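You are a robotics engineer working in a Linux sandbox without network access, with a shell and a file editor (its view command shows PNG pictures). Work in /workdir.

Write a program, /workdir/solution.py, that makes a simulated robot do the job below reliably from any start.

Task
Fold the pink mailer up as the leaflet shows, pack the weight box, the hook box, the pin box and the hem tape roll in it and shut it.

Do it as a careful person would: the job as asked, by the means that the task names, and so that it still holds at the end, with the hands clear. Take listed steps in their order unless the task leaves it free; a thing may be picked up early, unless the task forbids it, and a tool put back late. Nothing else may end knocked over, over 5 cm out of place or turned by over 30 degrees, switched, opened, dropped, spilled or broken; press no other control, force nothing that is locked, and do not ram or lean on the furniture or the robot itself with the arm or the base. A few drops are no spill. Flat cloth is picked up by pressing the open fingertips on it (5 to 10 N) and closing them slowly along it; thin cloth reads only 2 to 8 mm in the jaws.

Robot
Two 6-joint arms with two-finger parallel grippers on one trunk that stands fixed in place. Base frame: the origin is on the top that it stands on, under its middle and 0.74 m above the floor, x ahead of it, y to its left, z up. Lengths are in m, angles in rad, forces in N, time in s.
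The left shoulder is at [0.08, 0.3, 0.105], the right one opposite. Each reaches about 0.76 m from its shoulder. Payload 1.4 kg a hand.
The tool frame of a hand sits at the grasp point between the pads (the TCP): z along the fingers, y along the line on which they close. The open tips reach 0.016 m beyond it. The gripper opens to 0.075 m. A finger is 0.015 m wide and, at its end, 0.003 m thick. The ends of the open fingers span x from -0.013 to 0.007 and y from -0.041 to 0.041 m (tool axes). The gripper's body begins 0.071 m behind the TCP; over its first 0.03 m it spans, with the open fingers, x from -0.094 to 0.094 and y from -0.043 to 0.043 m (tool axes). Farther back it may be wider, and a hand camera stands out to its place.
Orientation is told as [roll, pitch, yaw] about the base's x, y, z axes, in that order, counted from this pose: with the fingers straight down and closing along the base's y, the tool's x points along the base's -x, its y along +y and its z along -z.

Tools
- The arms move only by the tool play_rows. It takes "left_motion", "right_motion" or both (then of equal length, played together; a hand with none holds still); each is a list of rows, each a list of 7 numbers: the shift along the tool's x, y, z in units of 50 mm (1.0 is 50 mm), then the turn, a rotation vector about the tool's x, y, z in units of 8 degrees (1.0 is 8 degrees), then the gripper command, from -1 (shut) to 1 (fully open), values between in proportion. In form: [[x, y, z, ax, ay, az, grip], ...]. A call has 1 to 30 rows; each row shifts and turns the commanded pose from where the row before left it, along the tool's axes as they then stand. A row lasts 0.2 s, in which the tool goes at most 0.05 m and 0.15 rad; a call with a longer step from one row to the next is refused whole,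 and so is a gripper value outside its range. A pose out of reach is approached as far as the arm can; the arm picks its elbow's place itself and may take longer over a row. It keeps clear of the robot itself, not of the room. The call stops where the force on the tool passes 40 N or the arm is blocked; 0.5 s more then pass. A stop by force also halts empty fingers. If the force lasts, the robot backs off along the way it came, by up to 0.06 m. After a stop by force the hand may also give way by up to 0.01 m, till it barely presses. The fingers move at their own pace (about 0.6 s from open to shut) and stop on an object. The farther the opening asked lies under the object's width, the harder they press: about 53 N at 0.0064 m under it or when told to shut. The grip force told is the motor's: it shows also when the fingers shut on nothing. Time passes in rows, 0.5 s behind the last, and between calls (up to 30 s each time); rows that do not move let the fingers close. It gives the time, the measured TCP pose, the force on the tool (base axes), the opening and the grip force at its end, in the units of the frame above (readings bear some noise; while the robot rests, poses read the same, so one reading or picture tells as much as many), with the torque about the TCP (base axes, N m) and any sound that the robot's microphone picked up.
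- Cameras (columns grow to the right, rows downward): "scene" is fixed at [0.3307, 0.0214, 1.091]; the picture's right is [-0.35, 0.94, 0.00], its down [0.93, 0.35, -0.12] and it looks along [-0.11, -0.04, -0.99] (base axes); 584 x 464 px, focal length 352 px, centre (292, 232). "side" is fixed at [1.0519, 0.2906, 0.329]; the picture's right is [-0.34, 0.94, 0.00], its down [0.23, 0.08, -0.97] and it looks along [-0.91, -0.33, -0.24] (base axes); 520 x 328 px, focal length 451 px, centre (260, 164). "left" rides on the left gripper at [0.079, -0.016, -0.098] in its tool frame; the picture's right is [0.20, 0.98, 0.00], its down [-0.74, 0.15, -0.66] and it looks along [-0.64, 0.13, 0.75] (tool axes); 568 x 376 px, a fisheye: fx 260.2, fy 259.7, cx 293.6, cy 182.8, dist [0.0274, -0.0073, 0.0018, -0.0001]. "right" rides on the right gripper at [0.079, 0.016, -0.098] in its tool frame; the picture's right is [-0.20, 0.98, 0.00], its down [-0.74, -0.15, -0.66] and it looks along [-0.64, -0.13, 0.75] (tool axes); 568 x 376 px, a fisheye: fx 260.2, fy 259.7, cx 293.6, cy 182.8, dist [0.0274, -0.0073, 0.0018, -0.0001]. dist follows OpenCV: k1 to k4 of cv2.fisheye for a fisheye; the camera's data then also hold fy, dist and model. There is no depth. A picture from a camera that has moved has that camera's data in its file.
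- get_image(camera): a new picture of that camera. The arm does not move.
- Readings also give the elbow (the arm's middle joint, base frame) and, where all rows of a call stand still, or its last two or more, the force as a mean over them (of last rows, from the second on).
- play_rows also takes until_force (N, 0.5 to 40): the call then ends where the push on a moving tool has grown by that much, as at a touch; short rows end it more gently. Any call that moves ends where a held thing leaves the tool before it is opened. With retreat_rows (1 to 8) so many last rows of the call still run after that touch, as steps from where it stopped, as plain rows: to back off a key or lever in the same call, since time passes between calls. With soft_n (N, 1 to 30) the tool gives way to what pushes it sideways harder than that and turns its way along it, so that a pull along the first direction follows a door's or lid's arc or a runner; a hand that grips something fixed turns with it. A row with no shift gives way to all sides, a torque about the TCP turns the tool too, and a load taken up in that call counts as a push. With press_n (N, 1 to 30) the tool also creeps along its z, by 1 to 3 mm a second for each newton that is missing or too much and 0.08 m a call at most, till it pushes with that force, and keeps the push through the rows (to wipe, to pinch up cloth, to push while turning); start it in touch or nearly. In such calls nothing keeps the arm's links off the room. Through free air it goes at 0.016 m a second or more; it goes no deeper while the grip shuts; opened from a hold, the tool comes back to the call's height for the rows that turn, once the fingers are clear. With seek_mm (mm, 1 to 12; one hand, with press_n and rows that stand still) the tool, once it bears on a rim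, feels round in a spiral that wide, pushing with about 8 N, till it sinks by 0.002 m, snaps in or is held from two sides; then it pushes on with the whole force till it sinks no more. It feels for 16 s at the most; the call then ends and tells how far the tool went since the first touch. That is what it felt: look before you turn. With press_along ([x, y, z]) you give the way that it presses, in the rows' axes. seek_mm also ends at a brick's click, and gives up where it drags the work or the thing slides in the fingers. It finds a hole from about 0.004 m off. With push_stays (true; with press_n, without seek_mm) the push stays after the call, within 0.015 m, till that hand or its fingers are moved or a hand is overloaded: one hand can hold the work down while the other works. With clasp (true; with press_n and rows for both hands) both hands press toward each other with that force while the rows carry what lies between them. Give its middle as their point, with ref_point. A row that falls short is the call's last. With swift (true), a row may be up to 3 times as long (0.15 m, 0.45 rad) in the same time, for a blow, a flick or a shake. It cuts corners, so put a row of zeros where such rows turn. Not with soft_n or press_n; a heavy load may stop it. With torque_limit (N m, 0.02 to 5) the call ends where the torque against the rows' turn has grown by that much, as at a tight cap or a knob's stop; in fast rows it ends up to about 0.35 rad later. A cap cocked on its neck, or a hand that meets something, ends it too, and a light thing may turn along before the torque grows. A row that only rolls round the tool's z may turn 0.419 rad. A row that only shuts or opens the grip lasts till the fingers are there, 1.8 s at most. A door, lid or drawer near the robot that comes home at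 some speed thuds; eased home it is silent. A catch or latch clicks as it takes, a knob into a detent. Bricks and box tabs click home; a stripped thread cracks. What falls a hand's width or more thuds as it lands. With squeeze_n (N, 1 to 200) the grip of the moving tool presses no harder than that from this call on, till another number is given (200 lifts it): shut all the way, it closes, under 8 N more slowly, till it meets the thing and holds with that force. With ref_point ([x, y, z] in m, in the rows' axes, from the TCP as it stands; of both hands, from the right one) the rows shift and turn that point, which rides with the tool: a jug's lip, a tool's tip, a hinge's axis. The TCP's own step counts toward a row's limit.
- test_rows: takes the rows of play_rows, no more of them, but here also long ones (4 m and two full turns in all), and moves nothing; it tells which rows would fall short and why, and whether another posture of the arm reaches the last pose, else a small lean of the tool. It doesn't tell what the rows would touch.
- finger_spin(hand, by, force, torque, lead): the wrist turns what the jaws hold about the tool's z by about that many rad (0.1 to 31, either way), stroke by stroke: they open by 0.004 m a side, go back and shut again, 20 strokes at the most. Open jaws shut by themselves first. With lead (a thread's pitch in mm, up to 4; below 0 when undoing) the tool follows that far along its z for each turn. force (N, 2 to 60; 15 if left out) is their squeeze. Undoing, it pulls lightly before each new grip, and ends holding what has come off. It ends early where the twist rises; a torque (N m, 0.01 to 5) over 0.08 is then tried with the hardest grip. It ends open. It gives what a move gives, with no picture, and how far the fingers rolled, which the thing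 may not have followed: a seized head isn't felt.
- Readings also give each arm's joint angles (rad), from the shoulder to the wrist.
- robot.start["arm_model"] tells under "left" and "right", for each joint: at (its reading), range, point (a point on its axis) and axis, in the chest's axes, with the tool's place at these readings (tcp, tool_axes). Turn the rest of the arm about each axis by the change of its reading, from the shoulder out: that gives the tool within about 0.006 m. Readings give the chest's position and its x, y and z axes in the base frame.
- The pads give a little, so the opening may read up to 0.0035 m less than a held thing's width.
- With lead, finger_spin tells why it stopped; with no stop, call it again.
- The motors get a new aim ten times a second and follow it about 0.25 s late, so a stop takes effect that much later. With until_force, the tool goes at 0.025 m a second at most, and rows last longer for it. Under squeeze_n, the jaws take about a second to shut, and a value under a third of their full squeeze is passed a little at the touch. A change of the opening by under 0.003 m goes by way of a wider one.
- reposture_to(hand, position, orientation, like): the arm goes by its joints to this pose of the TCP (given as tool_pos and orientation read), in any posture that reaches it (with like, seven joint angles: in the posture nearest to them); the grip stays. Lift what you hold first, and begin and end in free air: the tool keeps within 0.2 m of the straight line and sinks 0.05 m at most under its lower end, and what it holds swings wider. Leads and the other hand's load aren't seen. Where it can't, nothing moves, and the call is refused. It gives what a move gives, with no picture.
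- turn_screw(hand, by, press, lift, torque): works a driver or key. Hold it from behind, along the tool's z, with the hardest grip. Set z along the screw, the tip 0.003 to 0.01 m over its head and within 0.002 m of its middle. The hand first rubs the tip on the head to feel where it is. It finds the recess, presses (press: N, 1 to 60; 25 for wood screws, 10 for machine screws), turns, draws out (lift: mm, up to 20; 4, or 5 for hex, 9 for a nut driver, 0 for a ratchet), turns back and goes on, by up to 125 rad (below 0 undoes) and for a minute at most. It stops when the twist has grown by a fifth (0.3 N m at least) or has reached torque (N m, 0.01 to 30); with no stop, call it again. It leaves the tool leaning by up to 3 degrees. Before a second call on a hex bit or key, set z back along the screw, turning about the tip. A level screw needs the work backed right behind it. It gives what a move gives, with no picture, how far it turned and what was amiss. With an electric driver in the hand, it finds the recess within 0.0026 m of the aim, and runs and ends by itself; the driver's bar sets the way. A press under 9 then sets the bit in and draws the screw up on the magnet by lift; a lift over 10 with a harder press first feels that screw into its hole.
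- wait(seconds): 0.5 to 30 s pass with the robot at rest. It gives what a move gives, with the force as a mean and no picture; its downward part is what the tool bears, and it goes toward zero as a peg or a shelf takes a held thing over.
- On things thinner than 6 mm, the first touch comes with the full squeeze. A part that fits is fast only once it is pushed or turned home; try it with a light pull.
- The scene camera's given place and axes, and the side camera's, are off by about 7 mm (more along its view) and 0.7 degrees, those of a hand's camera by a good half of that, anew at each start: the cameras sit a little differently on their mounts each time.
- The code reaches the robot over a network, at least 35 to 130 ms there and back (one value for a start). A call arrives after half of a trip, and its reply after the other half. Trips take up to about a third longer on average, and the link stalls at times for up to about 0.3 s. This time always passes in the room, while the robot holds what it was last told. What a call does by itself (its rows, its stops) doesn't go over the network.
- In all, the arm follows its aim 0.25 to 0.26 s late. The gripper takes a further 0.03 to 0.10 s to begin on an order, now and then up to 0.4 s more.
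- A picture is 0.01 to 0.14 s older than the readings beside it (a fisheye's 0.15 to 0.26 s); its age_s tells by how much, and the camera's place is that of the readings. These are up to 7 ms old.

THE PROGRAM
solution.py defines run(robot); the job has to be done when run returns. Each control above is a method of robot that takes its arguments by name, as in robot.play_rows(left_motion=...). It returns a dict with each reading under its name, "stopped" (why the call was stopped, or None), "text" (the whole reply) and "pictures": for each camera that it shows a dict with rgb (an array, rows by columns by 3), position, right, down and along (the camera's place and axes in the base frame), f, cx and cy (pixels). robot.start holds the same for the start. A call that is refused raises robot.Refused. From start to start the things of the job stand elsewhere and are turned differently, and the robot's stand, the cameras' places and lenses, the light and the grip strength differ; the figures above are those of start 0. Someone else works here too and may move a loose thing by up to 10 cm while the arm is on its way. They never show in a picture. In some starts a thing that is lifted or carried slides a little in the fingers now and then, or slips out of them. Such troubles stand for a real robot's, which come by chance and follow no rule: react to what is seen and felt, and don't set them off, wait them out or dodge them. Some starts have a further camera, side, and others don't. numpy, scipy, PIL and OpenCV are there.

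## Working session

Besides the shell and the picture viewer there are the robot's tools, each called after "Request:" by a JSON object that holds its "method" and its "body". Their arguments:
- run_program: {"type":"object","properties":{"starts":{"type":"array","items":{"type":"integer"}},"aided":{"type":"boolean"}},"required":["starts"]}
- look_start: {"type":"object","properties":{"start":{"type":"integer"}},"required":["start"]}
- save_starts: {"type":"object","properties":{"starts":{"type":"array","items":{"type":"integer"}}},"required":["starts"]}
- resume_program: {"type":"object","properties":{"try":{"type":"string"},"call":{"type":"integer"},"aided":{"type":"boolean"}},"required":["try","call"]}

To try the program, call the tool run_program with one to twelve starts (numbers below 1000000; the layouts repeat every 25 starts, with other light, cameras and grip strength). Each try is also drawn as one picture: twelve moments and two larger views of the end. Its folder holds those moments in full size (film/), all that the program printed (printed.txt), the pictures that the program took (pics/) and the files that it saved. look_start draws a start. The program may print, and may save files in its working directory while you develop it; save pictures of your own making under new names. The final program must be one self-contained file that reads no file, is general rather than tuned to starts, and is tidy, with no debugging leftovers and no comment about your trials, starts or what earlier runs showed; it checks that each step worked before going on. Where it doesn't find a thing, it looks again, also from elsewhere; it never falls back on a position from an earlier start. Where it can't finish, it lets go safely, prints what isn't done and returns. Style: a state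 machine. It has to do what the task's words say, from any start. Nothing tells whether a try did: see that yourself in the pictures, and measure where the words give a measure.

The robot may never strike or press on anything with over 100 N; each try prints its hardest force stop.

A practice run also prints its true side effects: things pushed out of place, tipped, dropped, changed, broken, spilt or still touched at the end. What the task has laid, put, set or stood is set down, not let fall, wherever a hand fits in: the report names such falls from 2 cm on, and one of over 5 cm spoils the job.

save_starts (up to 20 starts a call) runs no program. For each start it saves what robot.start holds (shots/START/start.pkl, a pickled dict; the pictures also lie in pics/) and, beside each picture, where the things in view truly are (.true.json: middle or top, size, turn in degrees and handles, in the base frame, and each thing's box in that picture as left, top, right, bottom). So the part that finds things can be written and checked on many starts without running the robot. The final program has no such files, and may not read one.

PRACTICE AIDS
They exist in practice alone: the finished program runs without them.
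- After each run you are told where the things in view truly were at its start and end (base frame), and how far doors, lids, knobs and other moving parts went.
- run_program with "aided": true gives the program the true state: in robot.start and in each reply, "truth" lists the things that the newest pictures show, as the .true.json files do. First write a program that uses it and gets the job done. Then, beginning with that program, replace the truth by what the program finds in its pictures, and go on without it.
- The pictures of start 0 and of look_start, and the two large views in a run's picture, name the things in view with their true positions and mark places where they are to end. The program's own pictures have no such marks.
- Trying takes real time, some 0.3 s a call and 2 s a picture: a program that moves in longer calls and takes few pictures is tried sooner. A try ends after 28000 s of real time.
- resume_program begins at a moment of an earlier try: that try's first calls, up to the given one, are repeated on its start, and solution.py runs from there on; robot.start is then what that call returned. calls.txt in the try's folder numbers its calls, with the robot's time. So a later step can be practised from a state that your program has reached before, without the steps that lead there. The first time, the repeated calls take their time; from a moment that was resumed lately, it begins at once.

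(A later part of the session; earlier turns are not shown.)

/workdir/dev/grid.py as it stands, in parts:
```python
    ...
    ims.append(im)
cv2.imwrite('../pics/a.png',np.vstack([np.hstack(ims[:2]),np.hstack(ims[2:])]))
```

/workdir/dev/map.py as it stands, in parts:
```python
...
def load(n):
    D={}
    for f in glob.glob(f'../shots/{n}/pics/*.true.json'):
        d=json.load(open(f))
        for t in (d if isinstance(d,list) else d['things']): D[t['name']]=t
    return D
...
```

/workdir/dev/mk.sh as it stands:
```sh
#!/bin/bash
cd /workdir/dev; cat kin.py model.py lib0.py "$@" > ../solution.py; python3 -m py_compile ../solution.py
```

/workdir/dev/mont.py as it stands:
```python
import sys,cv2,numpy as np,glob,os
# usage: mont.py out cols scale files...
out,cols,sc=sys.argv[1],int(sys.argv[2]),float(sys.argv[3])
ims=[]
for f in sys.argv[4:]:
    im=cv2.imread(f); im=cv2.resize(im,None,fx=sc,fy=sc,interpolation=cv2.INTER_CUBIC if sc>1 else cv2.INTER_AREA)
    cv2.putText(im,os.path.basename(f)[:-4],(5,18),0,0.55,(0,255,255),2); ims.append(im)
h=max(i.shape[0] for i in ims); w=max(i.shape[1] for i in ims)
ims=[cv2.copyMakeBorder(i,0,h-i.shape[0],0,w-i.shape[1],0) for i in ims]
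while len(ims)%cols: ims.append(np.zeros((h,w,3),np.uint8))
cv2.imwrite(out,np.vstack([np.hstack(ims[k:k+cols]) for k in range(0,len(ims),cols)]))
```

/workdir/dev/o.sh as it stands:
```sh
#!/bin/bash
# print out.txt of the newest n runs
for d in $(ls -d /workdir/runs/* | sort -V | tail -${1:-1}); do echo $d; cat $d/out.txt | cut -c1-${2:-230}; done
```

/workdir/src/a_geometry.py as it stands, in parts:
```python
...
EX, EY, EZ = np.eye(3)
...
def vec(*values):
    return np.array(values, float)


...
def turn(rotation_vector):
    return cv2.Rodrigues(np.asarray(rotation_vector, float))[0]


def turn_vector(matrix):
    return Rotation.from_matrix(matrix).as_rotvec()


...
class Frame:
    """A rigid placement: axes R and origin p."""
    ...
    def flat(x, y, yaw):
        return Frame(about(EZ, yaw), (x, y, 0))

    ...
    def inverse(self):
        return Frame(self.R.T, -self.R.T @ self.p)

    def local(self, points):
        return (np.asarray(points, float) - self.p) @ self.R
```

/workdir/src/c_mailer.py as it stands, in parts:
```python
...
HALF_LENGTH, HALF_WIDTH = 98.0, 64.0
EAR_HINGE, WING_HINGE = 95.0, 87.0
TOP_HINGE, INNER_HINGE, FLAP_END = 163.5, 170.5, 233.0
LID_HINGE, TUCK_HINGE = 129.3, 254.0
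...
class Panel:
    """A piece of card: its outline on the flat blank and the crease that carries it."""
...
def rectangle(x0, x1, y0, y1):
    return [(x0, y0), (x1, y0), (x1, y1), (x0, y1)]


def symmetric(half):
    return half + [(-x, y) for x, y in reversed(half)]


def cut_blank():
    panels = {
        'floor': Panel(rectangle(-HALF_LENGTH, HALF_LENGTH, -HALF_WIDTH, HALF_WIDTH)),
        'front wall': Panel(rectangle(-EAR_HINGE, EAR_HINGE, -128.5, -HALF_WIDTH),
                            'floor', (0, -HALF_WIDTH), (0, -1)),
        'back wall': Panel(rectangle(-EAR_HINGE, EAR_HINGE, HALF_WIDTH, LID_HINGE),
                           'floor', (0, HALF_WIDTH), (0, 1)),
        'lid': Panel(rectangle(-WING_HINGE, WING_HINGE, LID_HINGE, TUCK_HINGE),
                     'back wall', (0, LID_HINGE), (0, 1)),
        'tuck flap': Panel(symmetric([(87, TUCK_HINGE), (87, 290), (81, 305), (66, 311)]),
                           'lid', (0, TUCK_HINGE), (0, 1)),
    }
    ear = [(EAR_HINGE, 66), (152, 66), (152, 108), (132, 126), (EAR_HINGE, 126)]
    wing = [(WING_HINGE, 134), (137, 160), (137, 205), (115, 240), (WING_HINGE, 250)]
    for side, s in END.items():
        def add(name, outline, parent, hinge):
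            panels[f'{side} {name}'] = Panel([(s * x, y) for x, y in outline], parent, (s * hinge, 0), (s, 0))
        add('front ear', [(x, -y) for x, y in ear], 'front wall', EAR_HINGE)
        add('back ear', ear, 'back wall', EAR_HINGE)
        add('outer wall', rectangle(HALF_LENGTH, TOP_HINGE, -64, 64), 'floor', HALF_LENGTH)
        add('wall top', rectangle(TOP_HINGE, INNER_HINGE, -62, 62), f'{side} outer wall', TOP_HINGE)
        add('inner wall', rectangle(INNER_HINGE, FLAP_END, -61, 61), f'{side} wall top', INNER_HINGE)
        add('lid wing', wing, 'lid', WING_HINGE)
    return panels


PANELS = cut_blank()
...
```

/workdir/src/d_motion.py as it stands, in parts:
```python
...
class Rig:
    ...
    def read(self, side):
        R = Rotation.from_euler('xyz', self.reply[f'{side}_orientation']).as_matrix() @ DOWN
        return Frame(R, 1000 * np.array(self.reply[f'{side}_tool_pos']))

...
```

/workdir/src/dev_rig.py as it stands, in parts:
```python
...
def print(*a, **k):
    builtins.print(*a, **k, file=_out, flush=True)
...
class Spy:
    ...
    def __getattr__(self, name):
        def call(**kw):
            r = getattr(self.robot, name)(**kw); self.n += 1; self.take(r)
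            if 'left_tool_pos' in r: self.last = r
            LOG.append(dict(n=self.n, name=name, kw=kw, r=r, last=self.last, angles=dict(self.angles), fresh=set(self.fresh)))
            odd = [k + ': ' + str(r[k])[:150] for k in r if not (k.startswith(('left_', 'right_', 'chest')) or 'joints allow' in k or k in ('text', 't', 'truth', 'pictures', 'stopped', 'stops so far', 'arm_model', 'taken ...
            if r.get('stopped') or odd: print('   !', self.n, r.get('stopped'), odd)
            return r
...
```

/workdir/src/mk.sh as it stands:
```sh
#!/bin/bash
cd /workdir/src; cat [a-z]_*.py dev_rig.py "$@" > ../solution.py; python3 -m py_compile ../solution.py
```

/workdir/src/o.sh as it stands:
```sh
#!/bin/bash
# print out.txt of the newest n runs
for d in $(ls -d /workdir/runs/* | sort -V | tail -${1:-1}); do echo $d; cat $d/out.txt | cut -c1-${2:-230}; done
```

Request:
{"method": "run_program", "body": {"starts": [4,29], "aided": true}}

```text
start 4: the program ran to its end; ended at 82 s after 55 calls; force stops 0; side effects: none; picture: runs/020_start4/film.png
truly, at the start (base frame, m): pink mailer middle [0.233, 0.035, 0.002], turned 45.0 degrees; weight box middle [0.544, 0.328, 0.014], turned -137.0 degrees; pink mailer inside top [0.231, 0.038, 0.003], turned 45.0 degrees; hook box middle [0.465, 0.264, 0.015], turned -144.0 degrees; pin box middle [0.593, 0.267, 0.014], turned -139.0 degrees; hem tape roll middle [0.514, 0.202, 0.015], turned -141.0 degrees; pink mailer right inner wall middle [0.376, 0.178, 0.002], turned to 0.0 degrees (shut 90.0, open 0.0); notions order tray middle [0.529, 0.265, 0.005], turned -141.0 degrees; pink mailer right wall top middle [0.351, 0.153, 0.002], turned to 0.0 degrees (shut 90.0, open 0.0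); pink mailer right back ear middle [0.253, 0.19, 0.002], turned to 0.0 degrees (shut 90.0, open 0.0); pink mailer right outer wall middle [0.326, 0.128, 0.002], turned to 0.0 degrees (shut 90.0, open 0.0); pink mailer right lid wing middle [0.176, 0.25, 0.002], turned to 0.0 degrees (shut 90.0, open 0.0); pink mailer right front ear middle [0.388, 0.055, 0.002], turned to -0.0 degrees (shut 90.0, open 0.0); pink mailer left front ear middle [0.213, -0.119, 0.002], turned to -0.0 degrees (shut 90.0, open 0.0); pink mailer front wall middle [0.301, -0.033, 0.002], turned to 0.0 degrees (shut 90.0, open 0.0); pink mailer back wall middle [0.165, 0.104, 0.002], turned to -0.0 degrees (shut 90.0, open 0.0)
truly, at the end (base frame, m): pink mailer middle [0.233, 0.035, 0.002], turned 45.0 degrees; weight box middle [0.544, 0.328, 0.014], turned -137.0 degrees; pink mailer inside top [0.231, 0.038, 0.003], turned 45.0 degrees; hook box middle [0.465, 0.264, 0.015], turned -144.0 degrees; pin box middle [0.593, 0.267, 0.014], turned -139.0 degrees; hem tape roll middle [0.514, 0.202, 0.015], turned -141.0 degrees; pink mailer right lid wing middle [0.176, 0.25, 0.002], turned to 0.0 degrees (shut 90.0, open 0.0); pink mailer lid middle [0.098, 0.171, 0.002], turned to 0.0 degrees (shut 90.0, open 0.0); pink mailer back wall middle [0.165, 0.104, 0.002], turned to -0.0 degrees (shut 90.0, open 0.0); pink mailer right back ear middle [0.253, 0.19, 0.002], turned to 0.0 degrees (shut 90.0, open 0.0); pink mailer tuck flap middle [0.033, 0.235, 0.002], turned to -0.0 degrees (shut 90.0, open 0.0); pink mailer right outer wall middle [0.326, 0.128, 0.002], turned to 0.0 degrees (shut 90.0, open 0.0); pink mailer left lid wing middle [0.019, 0.093, 0.002], turned to 0.0 degrees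 (shut 90.0, open 0.0); pink mailer right wall top middle [0.351, 0.153, 0.002], turned to 0.0 degrees (shut 90.0, open 0.0); pink mailer left back ear middle [0.079, 0.015, 0.002], turned to 0.0 degrees (shut 90.0, open 0.0); pink mailer right inner wall middle [0.376, 0.178, 0.002], turned to 0.0 degrees (shut 90.0, open 0.0)
truly, parts that move: pink mailer right inner wall turns from 90 (shut) to 0 (open) degrees: 0 at the start, 0 to 0 on the way, 0 at the end; pink mailer right wall top turns from 90 (shut) to 0 (open) degrees: 0 at the start, 0 to 0 on the way, 0 at the end; pink mailer right back ear turns from 90 (shut) to 0 (open) degrees: 0 at the start, 0 to 0 on the way, 0 at the end; pink mailer right outer wall turns from 90 (shut) to 0 (open) degrees: 0 at the start, 0 to 0 on the way, 0 at the end; pink mailer right lid wing turns from 90 (shut) to 0 (open) degrees: 0 at the start, 0 to 0 on the way, 0 at the end; pink mailer right front ear turns from 90 (shut) to 0 (open) degrees: -0 at the start, -0 to -0 on the way, -0 at the end; pink mailer left front ear turns from 90 (shut) to 0 (open) degrees: -0 at the start, -0 to -0 on the way, -0 at the end; pink mailer front wall turns from 90 (shut) to 0 (open) degrees: 0 at the start, 0 to 0 on the way, 0 at the end

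start 29: the program ran to its end; ended at 82 s after 55 calls; force stops 0; side effects: none; picture: runs/020_start29/film.png
truly, at the start (base frame, m): pink mailer middle [0.233, 0.035, 0.002], turned 45.0 degrees; weight box middle [0.544, 0.328, 0.014], turned -137.0 degrees; pink mailer inside top [0.231, 0.038, 0.003], turned 45.0 degrees; hook box middle [0.465, 0.264, 0.015], turned -144.0 degrees; pin box middle [0.593, 0.267, 0.014], turned -139.0 degrees; hem tape roll middle [0.514, 0.202, 0.015], turned -141.0 degrees; pink mailer right inner wall middle [0.376, 0.178, 0.002], turned to 0.0 degrees (shut 90.0, open 0.0); notions order tray middle [0.529, 0.265, 0.005], turned -141.0 degrees; pink mailer right wall top middle [0.351, 0.153, 0.002], turned to 0.0 degrees (shut 90.0, open 0.0); pink mailer right back ear middle [0.253, 0.19, 0.002], turned to 0.0 degrees (shut 90.0, open 0.0); pink mailer right outer wall middle [0.326, 0.128, 0.002], turned to 0.0 degrees (shut 90.0, open 0.0); pink mailer right lid wing middle [0.176, 0.25, 0.002], turned to 0.0 degrees (shut 90.0, open 0.0); pink mailer right front ear middle [0.388, 0.055, 0.002], turned to -0.0 degrees (shut 90.0, open 0.0); pink mailer left front ear middle [0.213, -0.119, 0.002], turned to -0.0 degrees (shut 90.0, open 0.0); pink mailer front wall middle [0.301, -0.033, 0.002], turned to 0.0 degrees (shut 90.0, open 0.0); pink mailer back wall middle [0.165, 0.104, 0.002], turned to -0.0 degrees (shut 90.0, open 0.0)
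truly, at the end (base frame, m): pink mailer middle [0.233, 0.035, 0.002], turned 45.0 degrees; weight box middle [0.544, 0.328, 0.014], turned -137.0 degrees; pink mailer inside top [0.231, 0.038, 0.003], turned 45.0 degrees; hook box middle [0.465, 0.264, 0.015], turned -144.0 degrees; pin box middle [0.593, 0.267, 0.014], turned -139.0 degrees; hem tape roll middle [0.514, 0.202, 0.015], turned -141.0 degrees; pink mailer right lid wing middle [0.176, 0.25, 0.002], turned to 0.0 degrees (shut 90.0, open 0.0); pink mailer lid middle [0.098, 0.171, 0.002], turned to 0.0 degrees (shut 90.0, open 0.0); pink mailer back wall middle [0.165, 0.104, 0.002], turned to -0.0 degrees (shut 90.0, open 0.0); pink mailer right back ear middle [0.253, 0.19, 0.002], turned to 0.0 degrees (shut 90.0, open 0.0); pink mailer tuck flap middle [0.033, 0.235, 0.002], turned to -0.0 degrees (shut 90.0, open 0.0); pink mailer right outer wall middle [0.326, 0.128, 0.002], turned to 0.0 degrees (shut 90.0, open 0.0); pink mailer left lid wing middle [0.019, 0.093, 0.002], turned to 0.0 degrees (shut 90.0, open 0.0); pink mailer right wall top middle [0.351, 0.153, 0.002], turned to 0.0 degrees (shut 90.0, open 0.0); pink mailer left back ear middle [0.079, 0.015, 0.002], turned to 0.0 degrees (shut 90.0, open 0.0); pink mailer right inner wall middle [0.376, 0.178, 0.002], turned to 0.0 degrees (shut 90.0, open 0.0)
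truly, parts that move: pink mailer right inner wall turns from 90 (shut) to 0 (open) degrees: 0 at the start, 0 to 0 on the way, 0 at the end; pink mailer right wall top turns from 90 (shut) to 0 (open) degrees: 0 at the start, 0 to 0 on the way, 0 at the end; pink mailer right back ear turns from 90 (shut) to 0 (open) degrees: 0 at the start, 0 to 0 on the way, 0 at the end; pink mailer right outer wall turns from 90 (shut) to 0 (open) degrees: 0 at the start, 0 to 0 on the way, 0 at the end; pink mailer right lid wing turns from 90 (shut) to 0 (open) degrees: 0 at the start, 0 to 0 on the way, 0 at the end; pink mailer right front ear turns from 90 (shut) to 0 (open) degrees: -0 at the start, -0 to -0 on the way, -0 at the end; pink mailer left front ear turns from 90 (shut) to 0 (open) degrees: -0 at the start, -0 to -0 on the way, -0 at the end; pink mailer front wall turns from 90 (shut) to 0 (open) degrees: 0 at the start, 0 to 0 on the way, 0 at the end
```

```bash
cd /workdir/src; ./o.sh 1 | head -40; ls -l --time-style=full-iso ../runs/020*/log.pkl
```

```text
/workdir/runs/020_start29
   ! 2 None ['taken: ']
right [0.99, 0.24, 1.65, 1.42, -0.04, -0.78] [ 1.8 -0.2 -0.9]
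   ! 4 None ['taken: ']
right [0.65, 0.01, 1.96, 0.88, -0.15, -1.93] [-0.2  1.3 -0.2]
   ! 6 None ['taken: ']
right [1.06, 0.36, 1.61, 1.23, -0.09, -0.81] [-1.7 -0.3 -0.1]
   ! 8 None ['taken: ']
right [0.86, 0.35, 1.54, 1.39, -0.33, 0.05] [ 0.4 -0.8 -4.9]
   ! 10 None ['taken: ']
right [1.33, 0.32, 1.56, 1.15, 0.16, -1.81] [ 2.  -1.1 -4.1]
   ! 12 None ['taken: ']
right [0.91, 0.08, 1.61, 1.41, -0.07, -1.5] [ 1.6  3.4 -1.1]
   ! 14 None ['taken: ']
right [1.05, 0.42, 1.51, 1.09, -0.14, 0.52] [ 0.6 -5.9  0.1]
   ! 16 None ['taken: ']
right [0.92, 0.33, 1.55, 1.28, -0.01, -1.82] [-0.9  2.1 -4.9]
   ! 18 None ['taken: ']
right [1.12, 0.5, 1.41, 1.28, -0.04, -0.67] [ 3.2 -5.  -0.6]
   ! 20 None ['taken: ']
right [1.13, 0.25, 1.76, 1.28, -0.05, -1.42] [ 2.7  2.5 -0.9]
   ! 22 None ['taken: ']
right [1.14, 0.35, 1.55, 1.42, 0.07, -0.96] [ 0.9 -1.4 -1.2]
   ! 24 None ['taken: ']
right [1.03, 0.38, 1.52, 1.31, -0.07, -0.85] [-1.3 -3.   1.5]
   ! 26 None ['taken: ']
right [1.17, 0.35, 1.59, 1.13, -0.06, -0.43] [-0.7 -1.7 -0.5]
   ! 27 None ['taken: ']
   ! 30 None ['taken: ']
left [-0.84, 0.44, 1.56, 1.27, 0.18, -1.25] [2.8 0.5 3.2]
   ! 32 None ['taken: ']
left [-1.1, 0.05, 1.9, 1.14, -0.1, -1.95] [ 0.5 -1.  -0.6]
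   ! 34 None ['taken: ']
left [-0.96, 0.16, 1.78, 1.25, -0.09, 0.9] [-1.5  1.1  0.5]
   ! 36 None ['taken: ']
left [-0.77, 0.33, 1.74, 1.16, 0.14, -1.44] [-4.1  3.6 -0. ]
   ! 38 None ['taken: ']
left [-0.84, 0.4, 1.44, 1.39, 0.07, -1.71] [-1.2  2.4  0.5]
   ! 40 None ['taken: ']
left [-1.34, 0.18, 1.96, 1.23, -0.39, 1.37] [ 0.8  0.6 -2.7]
-rw-r--r-- 1 agent agent 21173569 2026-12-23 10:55:59.960969865 +0000 ../runs/020_start29/log.pkl
-rw-r--r-- 1 agent agent 21173557 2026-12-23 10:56:03.368969712 +0000 ../runs/020_start4/log.pkl
```

```bash
cd /workdir; sed -i "s/'stops so far', 'arm_model'/'stops so far', 'arm_model', 'taken'/" src/dev_rig.py; python3 dev/mont.py pics/a.png 3 1 runs/020_start4/pics/0{02,08,14}_right.png runs/020_start29/pics/0{30,34,40}_left.png
```

```text
[ WARN:0@0.023] global loadsave.cpp:275 findDecoder imread_('runs/020_start4/pics/008_right.png'): can't open/read file: check file path/integrity
Traceback (most recent call last):
  File "/workdir/dev/mont.py", line 6, in <module>
    im=cv2.imread(f); im=cv2.resize(im,None,fx=sc,fy=sc,interpolation=cv2.INTER_CUBIC if sc>1 else cv2.INTER_AREA)
                         ~~~~~~~~~~^^^^^^^^^^^^^^^^^^^^^^^^^^^^^^^^^^^^^^^^^^^^^^^^^^^^^^^^^^^^^^^^^^^^^^^^^^^^^^^
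cv2.error: OpenCV(4.12.0) /io/opencv/modules/imgproc/src/resize.cpp:4208: error: (-215:Assertion failed) !ssize.empty() in function 'resize'
```

View /workdir/pics/a.png

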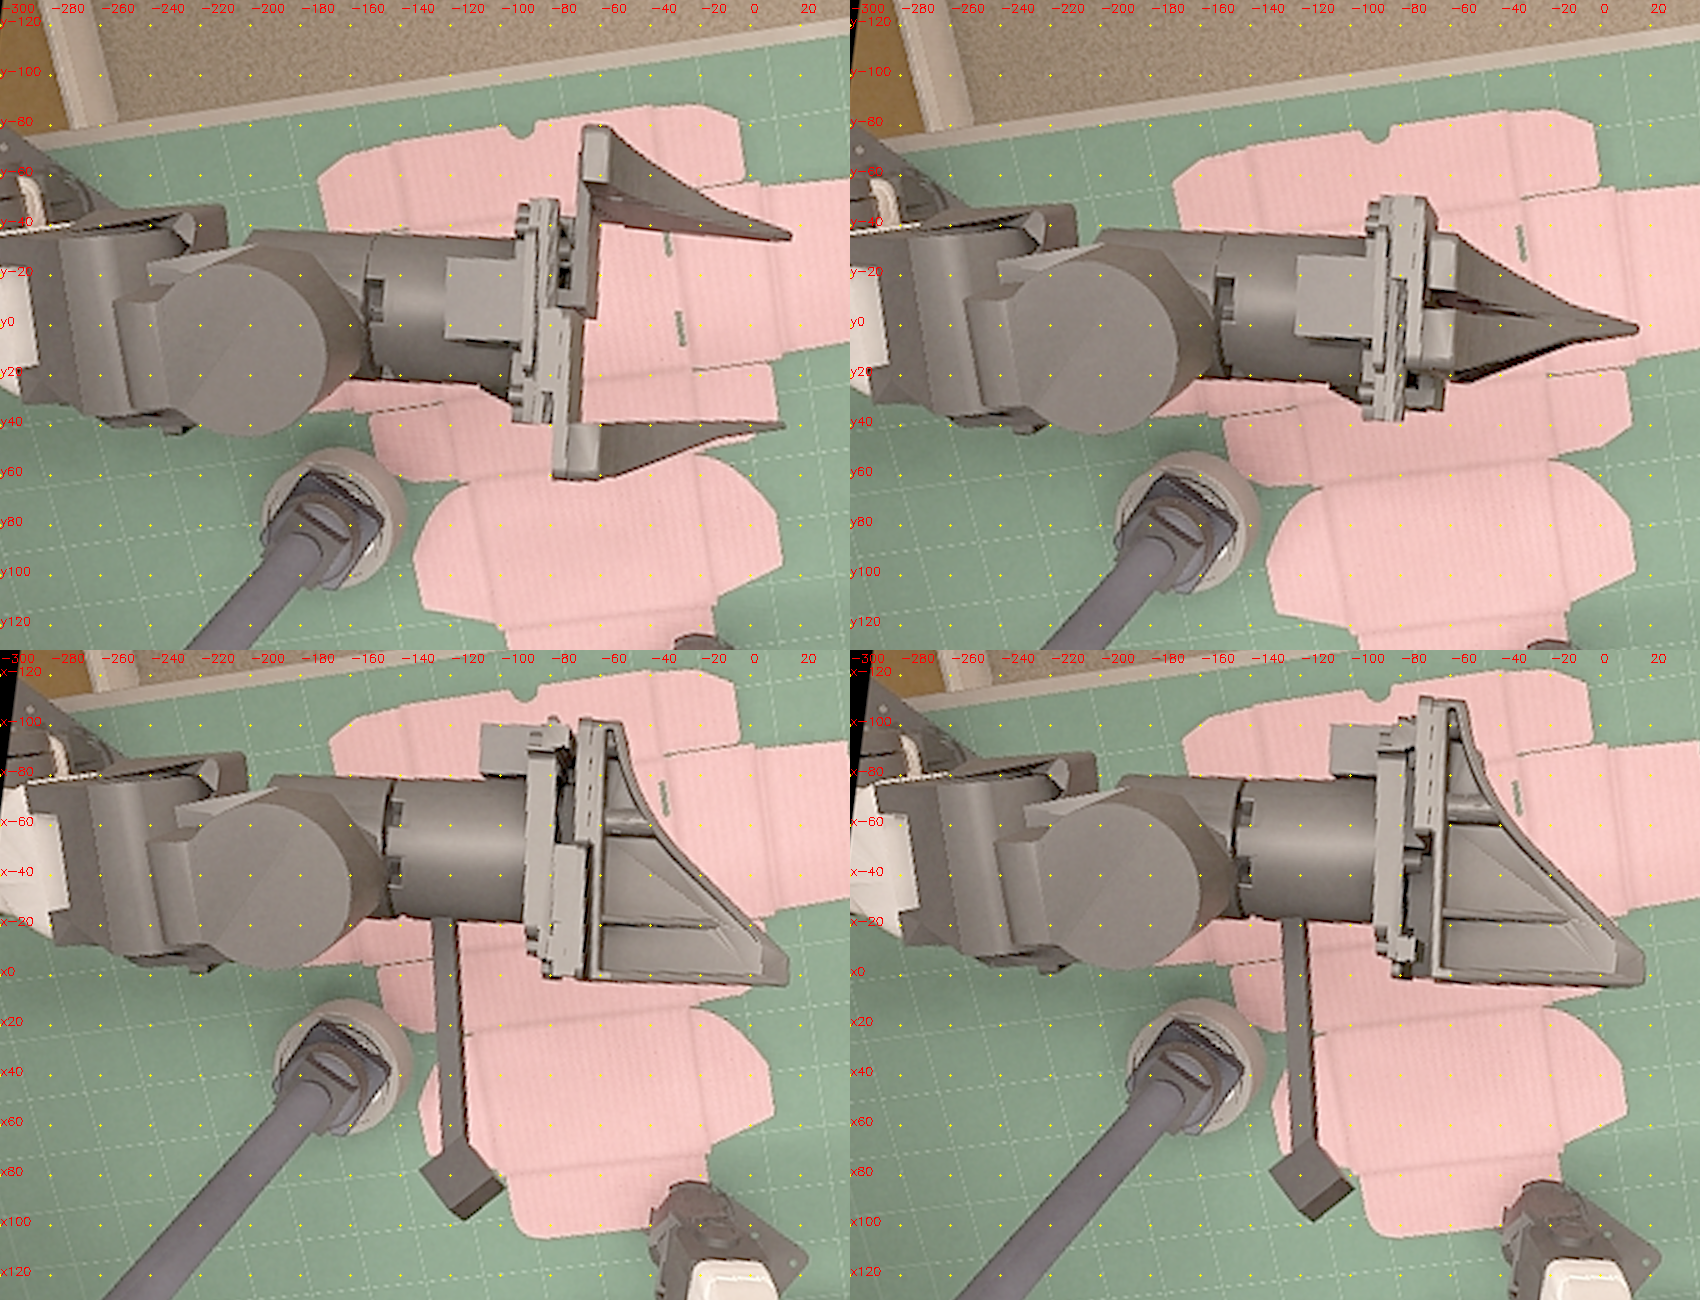

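```bash
cd /workdir; rm pics/a.png; python3 dev/mont.py pics/a.png 3 0.9 $(ls runs/020_start4/pics/*_right.png | sed -n '2p;5p;8p') $(ls runs/020_start29/pics/*_left.png | sed -n '2p;4p;7p'); ls pics/a.png
```

```text
pics/a.png
```

View /workdir/pics/a.png

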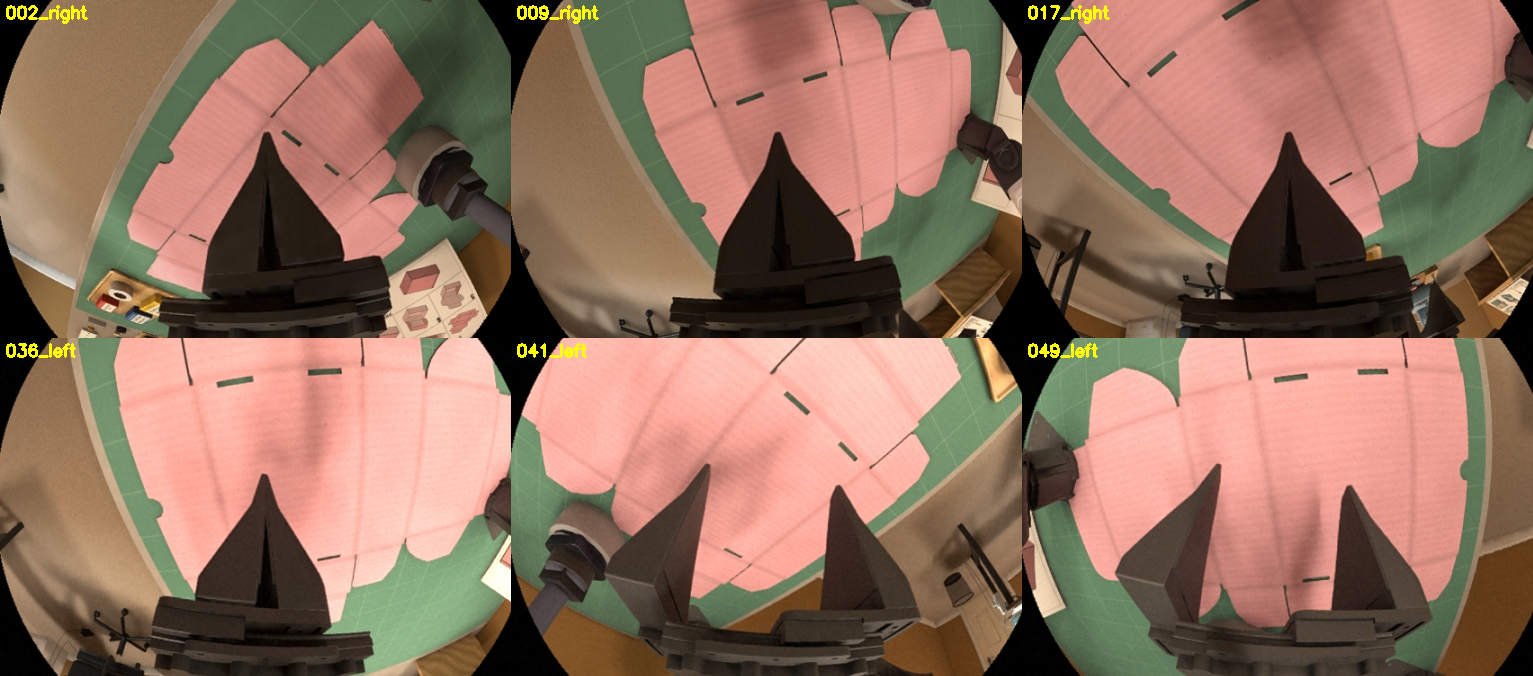

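```bash
cd /workdir/src; cat > v0.py <<'E'
for f in ('a_geometry','b_arm','c_mailer'): exec(open(f+'.py').read())
import pickle,glob
from scipy.ndimage import map_coordinates
np.set_printoptions(precision=1,suppress=True,linewidth=200)
class Cam:
    def __init__(s,p):
        s.rgb=p['rgb']; R=np.column_stack([p['right'],p['down'],p['along']]); s.T=Frame(Rotation.from_matrix(R).as_matrix(),1e3*np.array(p['position']))
        s.f=vec(p['f'],p.get('fy',p['f'])); s.c=vec(p['cx'],p['cy']); s.k=p['dist'] if p.get('model')=='fisheye' else None
        x=np.log(s.rgb.astype('f4')+8); s.pink=cv2.GaussianBlur(np.clip(x[...,0]+x[...,2]-2*x[...,1],-.3,.35)*(1),(0,0),.6); s.dark=s.rgb.max(2)<85
        s.pink[s.dark&(s.pink>0)]=0
    def proj(s,X,T=None):
        L=(T or s.T).local(X)
        if s.k is None: return L[...,:2]/L[...,2:]*s.f+s.c
        r=np.hypot(L[...,0],L[...,1])+1e-9; t=np.arctan2(r,L[...,2]); d=t*(1+sum(k*t**(2*i+2) for i,k in enumerate(s.k)))
        return L[...,:2]*(d/r)[...,None]*s.f+s.c
def samp(im,uv,cval=np.nan): return map_coordinates(im,[uv[...,1],uv[...,0]],order=1,cval=cval)
def outline_samples():
    from matplotlib.path import Path
def inside(P):
    m=np.zeros(len(P),bool)
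    for p in PANELS.values():
        c=p.outline[:,:2].astype('f4'); m|=np.array([cv2.pointPolygonTest(c,(float(x),float(y)),False)>=0 for x,y in P[:,:2]])
    return m
S=[];N=[]
for p in PANELS.values():
    o=p.outline; mid=o.mean(0)
    for a,b in zip(o,np.roll(o,-1,0)):
        L=np.linalg.norm(b-a); n=np.cross(b-a,EZ)/L; n*=np.sign(n@(a-mid)); k=max(1,int(L/4))
        for t in (np.arange(k)+.5)/k: S.append(a+(b-a)*t); N.append(n)
S=np.array(S);N=np.array(N); keep=~inside(S+N*5)&~inside(S+N*2); S=S[keep];N=N[keep]
def fit(c,F):
    X=F(S); Nw=N@F.R.T; T=c.T; best=None
    if c.k is not None:
        blur=cv2.GaussianBlur(c.pink,(0,0),3)
        for a in np.arange(-8,8.1,1.5):
          for b in np.arange(-8,8.1,1.5):
            for r in (-4,0,4):
                U=T@Frame(turn(np.radians([a,b,r]))); sc=np.nansum(samp(blur,c.proj(X-Nw*6,U))-samp(blur,c.proj(X+Nw*6,U)))
                if best is None or sc>best[0]: best=(sc,U)
        T=best[1]
    for rng in (14,10,7,5,4,3,3,3):
        up=np.sign(((T.p-X)*Nw).sum(1))[:,None]*-1.5*EZ; Y=X+up
        uv=c.proj(Y,T); tt=c.proj(Y+np.cross(Nw,EZ),T)-uv; n=tt[:,::-1]*[1,-1]; n/=np.linalg.norm(n,axis=1)[:,None]; n*=np.sign(((c.proj(Y+Nw,T)-uv)*n).sum(1))[:,None]
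        d=np.arange(-rng,rng+.01,.25); P=uv[:,None]+d[:,None]*n[:,None]
        g=np.nan_to_num(samp(c.pink,P-1.2*n[:,None])-samp(c.pink,P+1.2*n[:,None])); g*=samp(cv2.dilate(c.dark.astype('u1'),np.ones((3,3))).astype('f4'),P+4*n[:,None],1)<.5
        w=np.maximum(g-g.max(1,keepdims=True)*.7,0)*(np.abs(d-d[g.argmax(1)][:,None])<2); e=(w*d).sum(1)/(w.sum(1)+1e-9); ok=g.max(1)>.15
        G=np.stack([((c.proj(Y+v*.1,T)-uv)*n).sum(1)*10 for v in np.eye(3)],1)
        J=-np.c_[G,np.cross(Y-T.p,G)]; x=np.zeros(6)
        for it in range(5):
            wt=ok/(1+((e-J@x)/(rng/5))**2); x=np.linalg.solve(J.T@(J*wt[:,None])+np.diag([1/15**2]*3+[1/.1**2]*3),J.T@(wt*e))
        T=Frame(turn(x[3:])@T.R,T.p+x[:3])
    r=(e-J@x)[ok]; return T,np.median(np.abs(r)),ok.sum()
if __name__=='__main__':
    F=Frame.flat(233.3,35.4,45); u,v=np.meshgrid(np.arange(-250,250,.333),np.arange(325,-140,-.333)); W=F(np.stack([u,v,0*u+3],-1)); acc=0;ws=0; out={}
    for run in ('020_start4','020_start29'):
        for e in pickle.load(open(f'../runs/{run}/log.pkl','rb')):
            if e['name']!='get_image': continue
            s=e['kw']['camera']; c=Cam(e['r']['pictures'][s]); T,r,n=fit(c,F)
            out.setdefault((run,s),[]).append((e['last'],c.T.R,c.T.p,T.R,T.p,r,n))
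            if s=='scene': continue
            D=T@c.T.inverse(); tcp=np.array(e['last'][s+'_tool_pos'])*1e3
            print(run[4:],s,n,round(r,2),'tcp err',D(tcp)-tcp,'rot',np.degrees(turn_vector(D.R)))
            uv=c.proj(W,T).astype('f4'); im=cv2.remap(c.rgb,uv[...,0],uv[...,1],cv2.INTER_CUBIC).astype('f4'); d=T.p-W; w=(d[...,2]/np.linalg.norm(d,axis=-1)**2*200)**6
            w=w*cv2.erode((im.max(2)>75).astype('u1'),np.ones((5,5)))*(r<.8); acc=acc+im*w[...,None]; ws=ws+w
    pickle.dump(out,open('calib.pkl','wb'))
    im=(acc/(ws[...,None]+1e-9))[...,::-1].astype('u1').copy(); cv2.imwrite('../pics/ortho.png',im)
E
python3 v0.py
```

```text
start4 right 249 0.62 tcp err [ 6.1 -2.1 -9.3] rot [-1.   1.6 -3.3]
start4 right 191 0.34 tcp err [-5.5 -6.7 -9. ] rot [-0.6  3.1 -3.3]
start4 right 181 0.48 tcp err [ 4.3 -5.3 -8.4] rot [-1.1  1.8 -3. ]
start4 right 238 0.66 tcp err [ 6.6  0.5 -6.4] rot [-2.2  1.8 -1.9]
start4 right 195 0.56 tcp err [  3.7 -11.5 -14.1] rot [-1.3  2.1 -3.6]
start4 right 282 0.65 tcp err [  0.3   1.4 -12.8] rot [-1.1  1.8 -1.4]
start4 right 176 0.38 tcp err [  7.6 -10.4 -10.7] rot [-1.4  0.9 -1.6]
start4 right 247 0.56 tcp err [ -2.9  -5.6 -13. ] rot [-0.5  2.3 -3.4]
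start4 right 177 0.49 tcp err [ 1.8 -8.1 -7.8] rot [-1.4  1.3 -3. ]
start4 right 205 0.46 tcp err [  1.2  -3.2 -11.5] rot [-1.2  0.8 -4.1]
start4 right 177 0.39 tcp err [  6.1  -4.7 -11.7] rot [-0.3  2.2 -2.4]
start4 right 171 0.6 tcp err [ 2.  -4.6 -8.5] rot [-1.7  1.9 -2.7]
start4 right 165 0.27 tcp err [ 2.1 -9.5 -9.6] rot [-1.2  1.4 -2.9]
start4 left 183 0.36 tcp err [-4.2 -3.4 -0.5] rot [-1.7 -0.5  2.4]
start4 left 169 0.19 tcp err [-9.1 -4.6 -0.5] rot [-2.1  0.2  2.5]
start4 left 154 0.33 tcp err [ -5.  -13.1  -4. ] rot [-2.2 -0.1  2.5]
start4 left 166 0.42 tcp err [-9.8 -2.6  1.4] rot [-2.2 -0.9  1.4]
start4 left 212 0.6 tcp err [-4.   0.1 -1.8] rot [-3.2 -0.3  1.1]
start4 left 152 0.26 tcp err [-10.8  -8.8  -8.4] rot [-2.4  0.1  4.2]
start4 left 222 0.33 tcp err [-11.4 -14.4  -3. ] rot [-1.6 -0.2  2.5]
start4 left 129 0.37 tcp err [-7.2 -0.2  1.9] rot [-2.2 -1.1  1. ]
start4 left 212 0.56 tcp err [-6.  -7.3 -0.2] rot [-2.  -0.4  3.3]
start4 left 199 0.39 tcp err [-10.1  -9.5  -5.8] rot [-2.7 -0.6  3.3]
start4 left 175 0.54 tcp err [-5.7  2.7 -0.7] rot [-1.9  0.6  0.7]
start4 left 168 0.64 tcp err [-4.2  0.   0.7] rot [-1.4 -1.   2.4]
start4 left 234 0.76 tcp err [ -7.9 -10.2  -5.1] rot [-2.  -2.2  3.1]
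start29 right 270 0.65 tcp err [ 8.6 -3.6 -8.2] rot [-1.4  1.3 -2.9]
start29 right 241 0.42 tcp err [-2.  -3.1 -9.9] rot [-0.1  2.4 -2.8]
start29 right 190 0.38 tcp err [ 7.5 -6.5 -7.2] rot [-1.5  1.4 -2.6]
start29 right 251 0.72 tcp err [ 7.2 -2.9 -5.3] rot [-2.5  1.8 -2. ]
start29 right 217 0.71 tcp err [  6.5  -6.5 -12.5] rot [-1.6  2.  -2.7]
start29 right 293 0.61 tcp err [ 3.6 -1.9 -9.9] rot [-0.8  1.6 -2.2]
start29 right 177 0.46 tcp err [  6.7 -11.6  -9.6] rot [-2.1  1.  -2. ]
start29 right 266 0.6 tcp err [  2.   -2.5 -10.7] rot [-0.   1.4 -2.8]
start29 right 210 0.76 tcp err [ 7.4 -9.  -7.9] rot [-1.6  1.2 -3. ]
start29 right 255 0.57 tcp err [ 3.8 -4.8 -9.1] rot [-1.   0.6 -3.1]
start29 right 199 0.41 tcp err [ 9.7 -5.4 -9.6] rot [-0.4  2.  -2.8]
start29 right 209 0.45 tcp err [ 5.5 -5.3 -7.5] rot [-1.6  1.4 -2.6]
start29 right 207 0.36 tcp err [  3.7 -11.7  -7.4] rot [-2.   1.  -2.9]
start29 left 188 0.4 tcp err [-5.1 -5.4 -3.1] rot [-1.4 -0.3  2.1]
start29 left 209 0.24 tcp err [-9.5 -6.6 -2. ] rot [-2.3  0.6  1.9]
start29 left 188 0.64 tcp err [-5.6 -6.  -5. ] rot [-2.1 -0.1  1.8]
start29 left 185 0.51 tcp err [-7.3 -4.2 -1.4] rot [-2.2 -0.1  1.5]
start29 left 230 0.65 tcp err [-2.1 -3.  -2. ] rot [-2.7 -0.1  2. ]
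start29 left 170 0.46 tcp err [-9.4 -1.4 -8.9] rot [-3.   0.   2.5]
start29 left 253 0.5 tcp err [-8.9 -7.8 -1.8] rot [-2.5 -0.7  1.9]
start29 left 143 0.39 tcp err [-2.7 -0.4 -1.2] rot [-2.5  0.4  1.2]
start29 left 228 0.79 tcp err [-6.7 -3.4 -4.1] rot [-2.4 -0.6  1.5]
start29 left 235 0.55 tcp err [-11.6  -4.6  -8.4] rot [-2.6 -0.9  2.8]
start29 left 194 0.48 tcp err [-4.8 -0.2 -2.3] rot [-2.   1.2  0.6]
start29 left 196 0.62 tcp err [-7.2 -0.3  1.1] rot [-1.8  0.2  2.2]
start29 left 259 0.79 tcp err [-11.1  -8.4  -7. ] rot [-1.9 -2.6  3. ]
```

```bash
cd /workdir/src; cat > v1.py <<'E'
for f in ('a_geometry','b_arm','c_mailer'): exec(open(f+'.py').read())
im=cv2.imread('../pics/ortho.png'); im=im[:,660:]; K=1/.333
def px(P): return np.c_[(P[:,0]+250)*K-660,(325-P[:,1])*K]
for p in PANELS.values(): cv2.polylines(im,[(px(p.outline)*16).astype('i4')],1,(255,0,0),1,cv2.LINE_AA,4)
for x in range(0,250,20): cv2.putText(im,str(x),(int((x+250)*K-660),12),0,.4,(0,255,255),1)
for y in range(-120,320,20):
    cv2.putText(im,str(y),(0,int((325-y)*K)),0,.4,(0,0,0),1)
    for x in range(0,250,20): cv2.circle(im,tuple(px(np.array([[x,y]]))[0].round().astype(int).tolist()),1,(0,0,0),-1)
cv2.imwrite('../pics/a.png',im)
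E
python3 v1.py
```

```text
(no output)
```

View /workdir/pics/a.png

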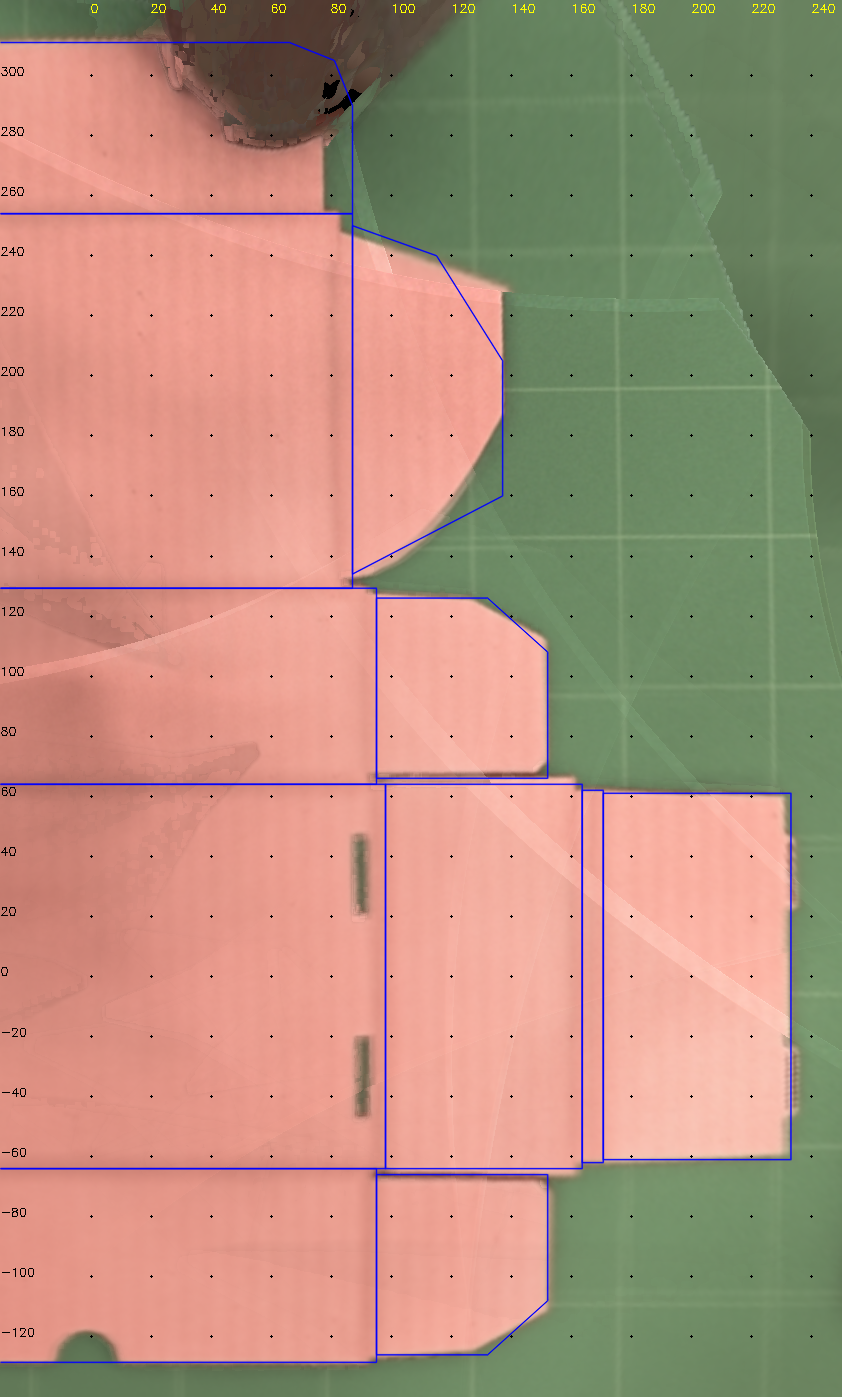

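```bash
cd /workdir/src; python3 - <<'E'
s=open('c_mailer.py').read()
s=s.replace("""        'front wall': Panel(rectangle(-EAR_HINGE, EAR_HINGE, -128.5, -HALF_WIDTH),
                            'floor', (0, -HALF_WIDTH), (0, -1)),""","""        'front wall': Panel(symmetric([(EAR_HINGE, -HALF_WIDTH), (EAR_HINGE, -128.5), (10.5, -128.5), (8.5, -122),
                                       (3.5, -118.5)]), 'floor', (0, -HALF_WIDTH), (0, -1)),""")
s=s.replace("symmetric([(87, TUCK_HINGE), (87, 290), (81, 305), (66, 311)])","symmetric([(80, TUCK_HINGE), (80, 288), (77, 300), (69, 309), (57, 312)])")
s=s.replace("ear = [(EAR_HINGE, 66), (152, 66), (152, 108), (132, 126), (EAR_HINGE, 126)]","ear = [(EAR_HINGE, 67.5), (152, 67.5), (152, 111), (128, 126), (EAR_HINGE, 127)]")
s=s.replace("wing = [(WING_HINGE, 134), (137, 160), (137, 205), (115, 240), (WING_HINGE, 250)]","wing = [(WING_HINGE, 131), (97, 135), (107, 142), (118, 154), (137, 186), (137, 228), (WING_HINGE, 247)]")
s=s.replace("rectangle(HALF_LENGTH, TOP_HINGE, -64, 64)","rectangle(HALF_LENGTH, TOP_HINGE, -66, 66)")
s=s.replace("rectangle(INNER_HINGE, FLAP_END, -61, 61)","rectangle(INNER_HINGE, FLAP_END, -61.5, 61.5)")
open('c_mailer.py','w').write(s)
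s=open('v0.py').read()
s=s.replace("def fit(c,F):","""for sx in (1,-1):
    for sy in (1,-1):
        for y in np.arange(23,45,3): S=np.vstack([S,[88.5*sx,y*sy,1.5],[93*sx,y*sy,1.5]]); N=np.vstack([N,[sx,0,0],[-sx,0,0]])
        for k in range(3): S=np.vstack([S,[90.7*sx,20.5*sy,1.5],[90.7*sx,47*sy,1.5]]); N=np.vstack([N,[0,sy,0],[0,-sy,0]])
def fit(c,F):""")
open('v0.py','w').write(s)
E
python3 v0.py | awk '{s+=$4;n++} END{print s/n}'; sed -i 's/im=im\[:,660:\]/im=cv2.addWeighted(im,.5,im[:,::-1][:,np.r_[0,0:im.shape[1]-1]],.5,0)[:,660:]/' v1.py; python3 v1.py
```

```text
0.475769
```

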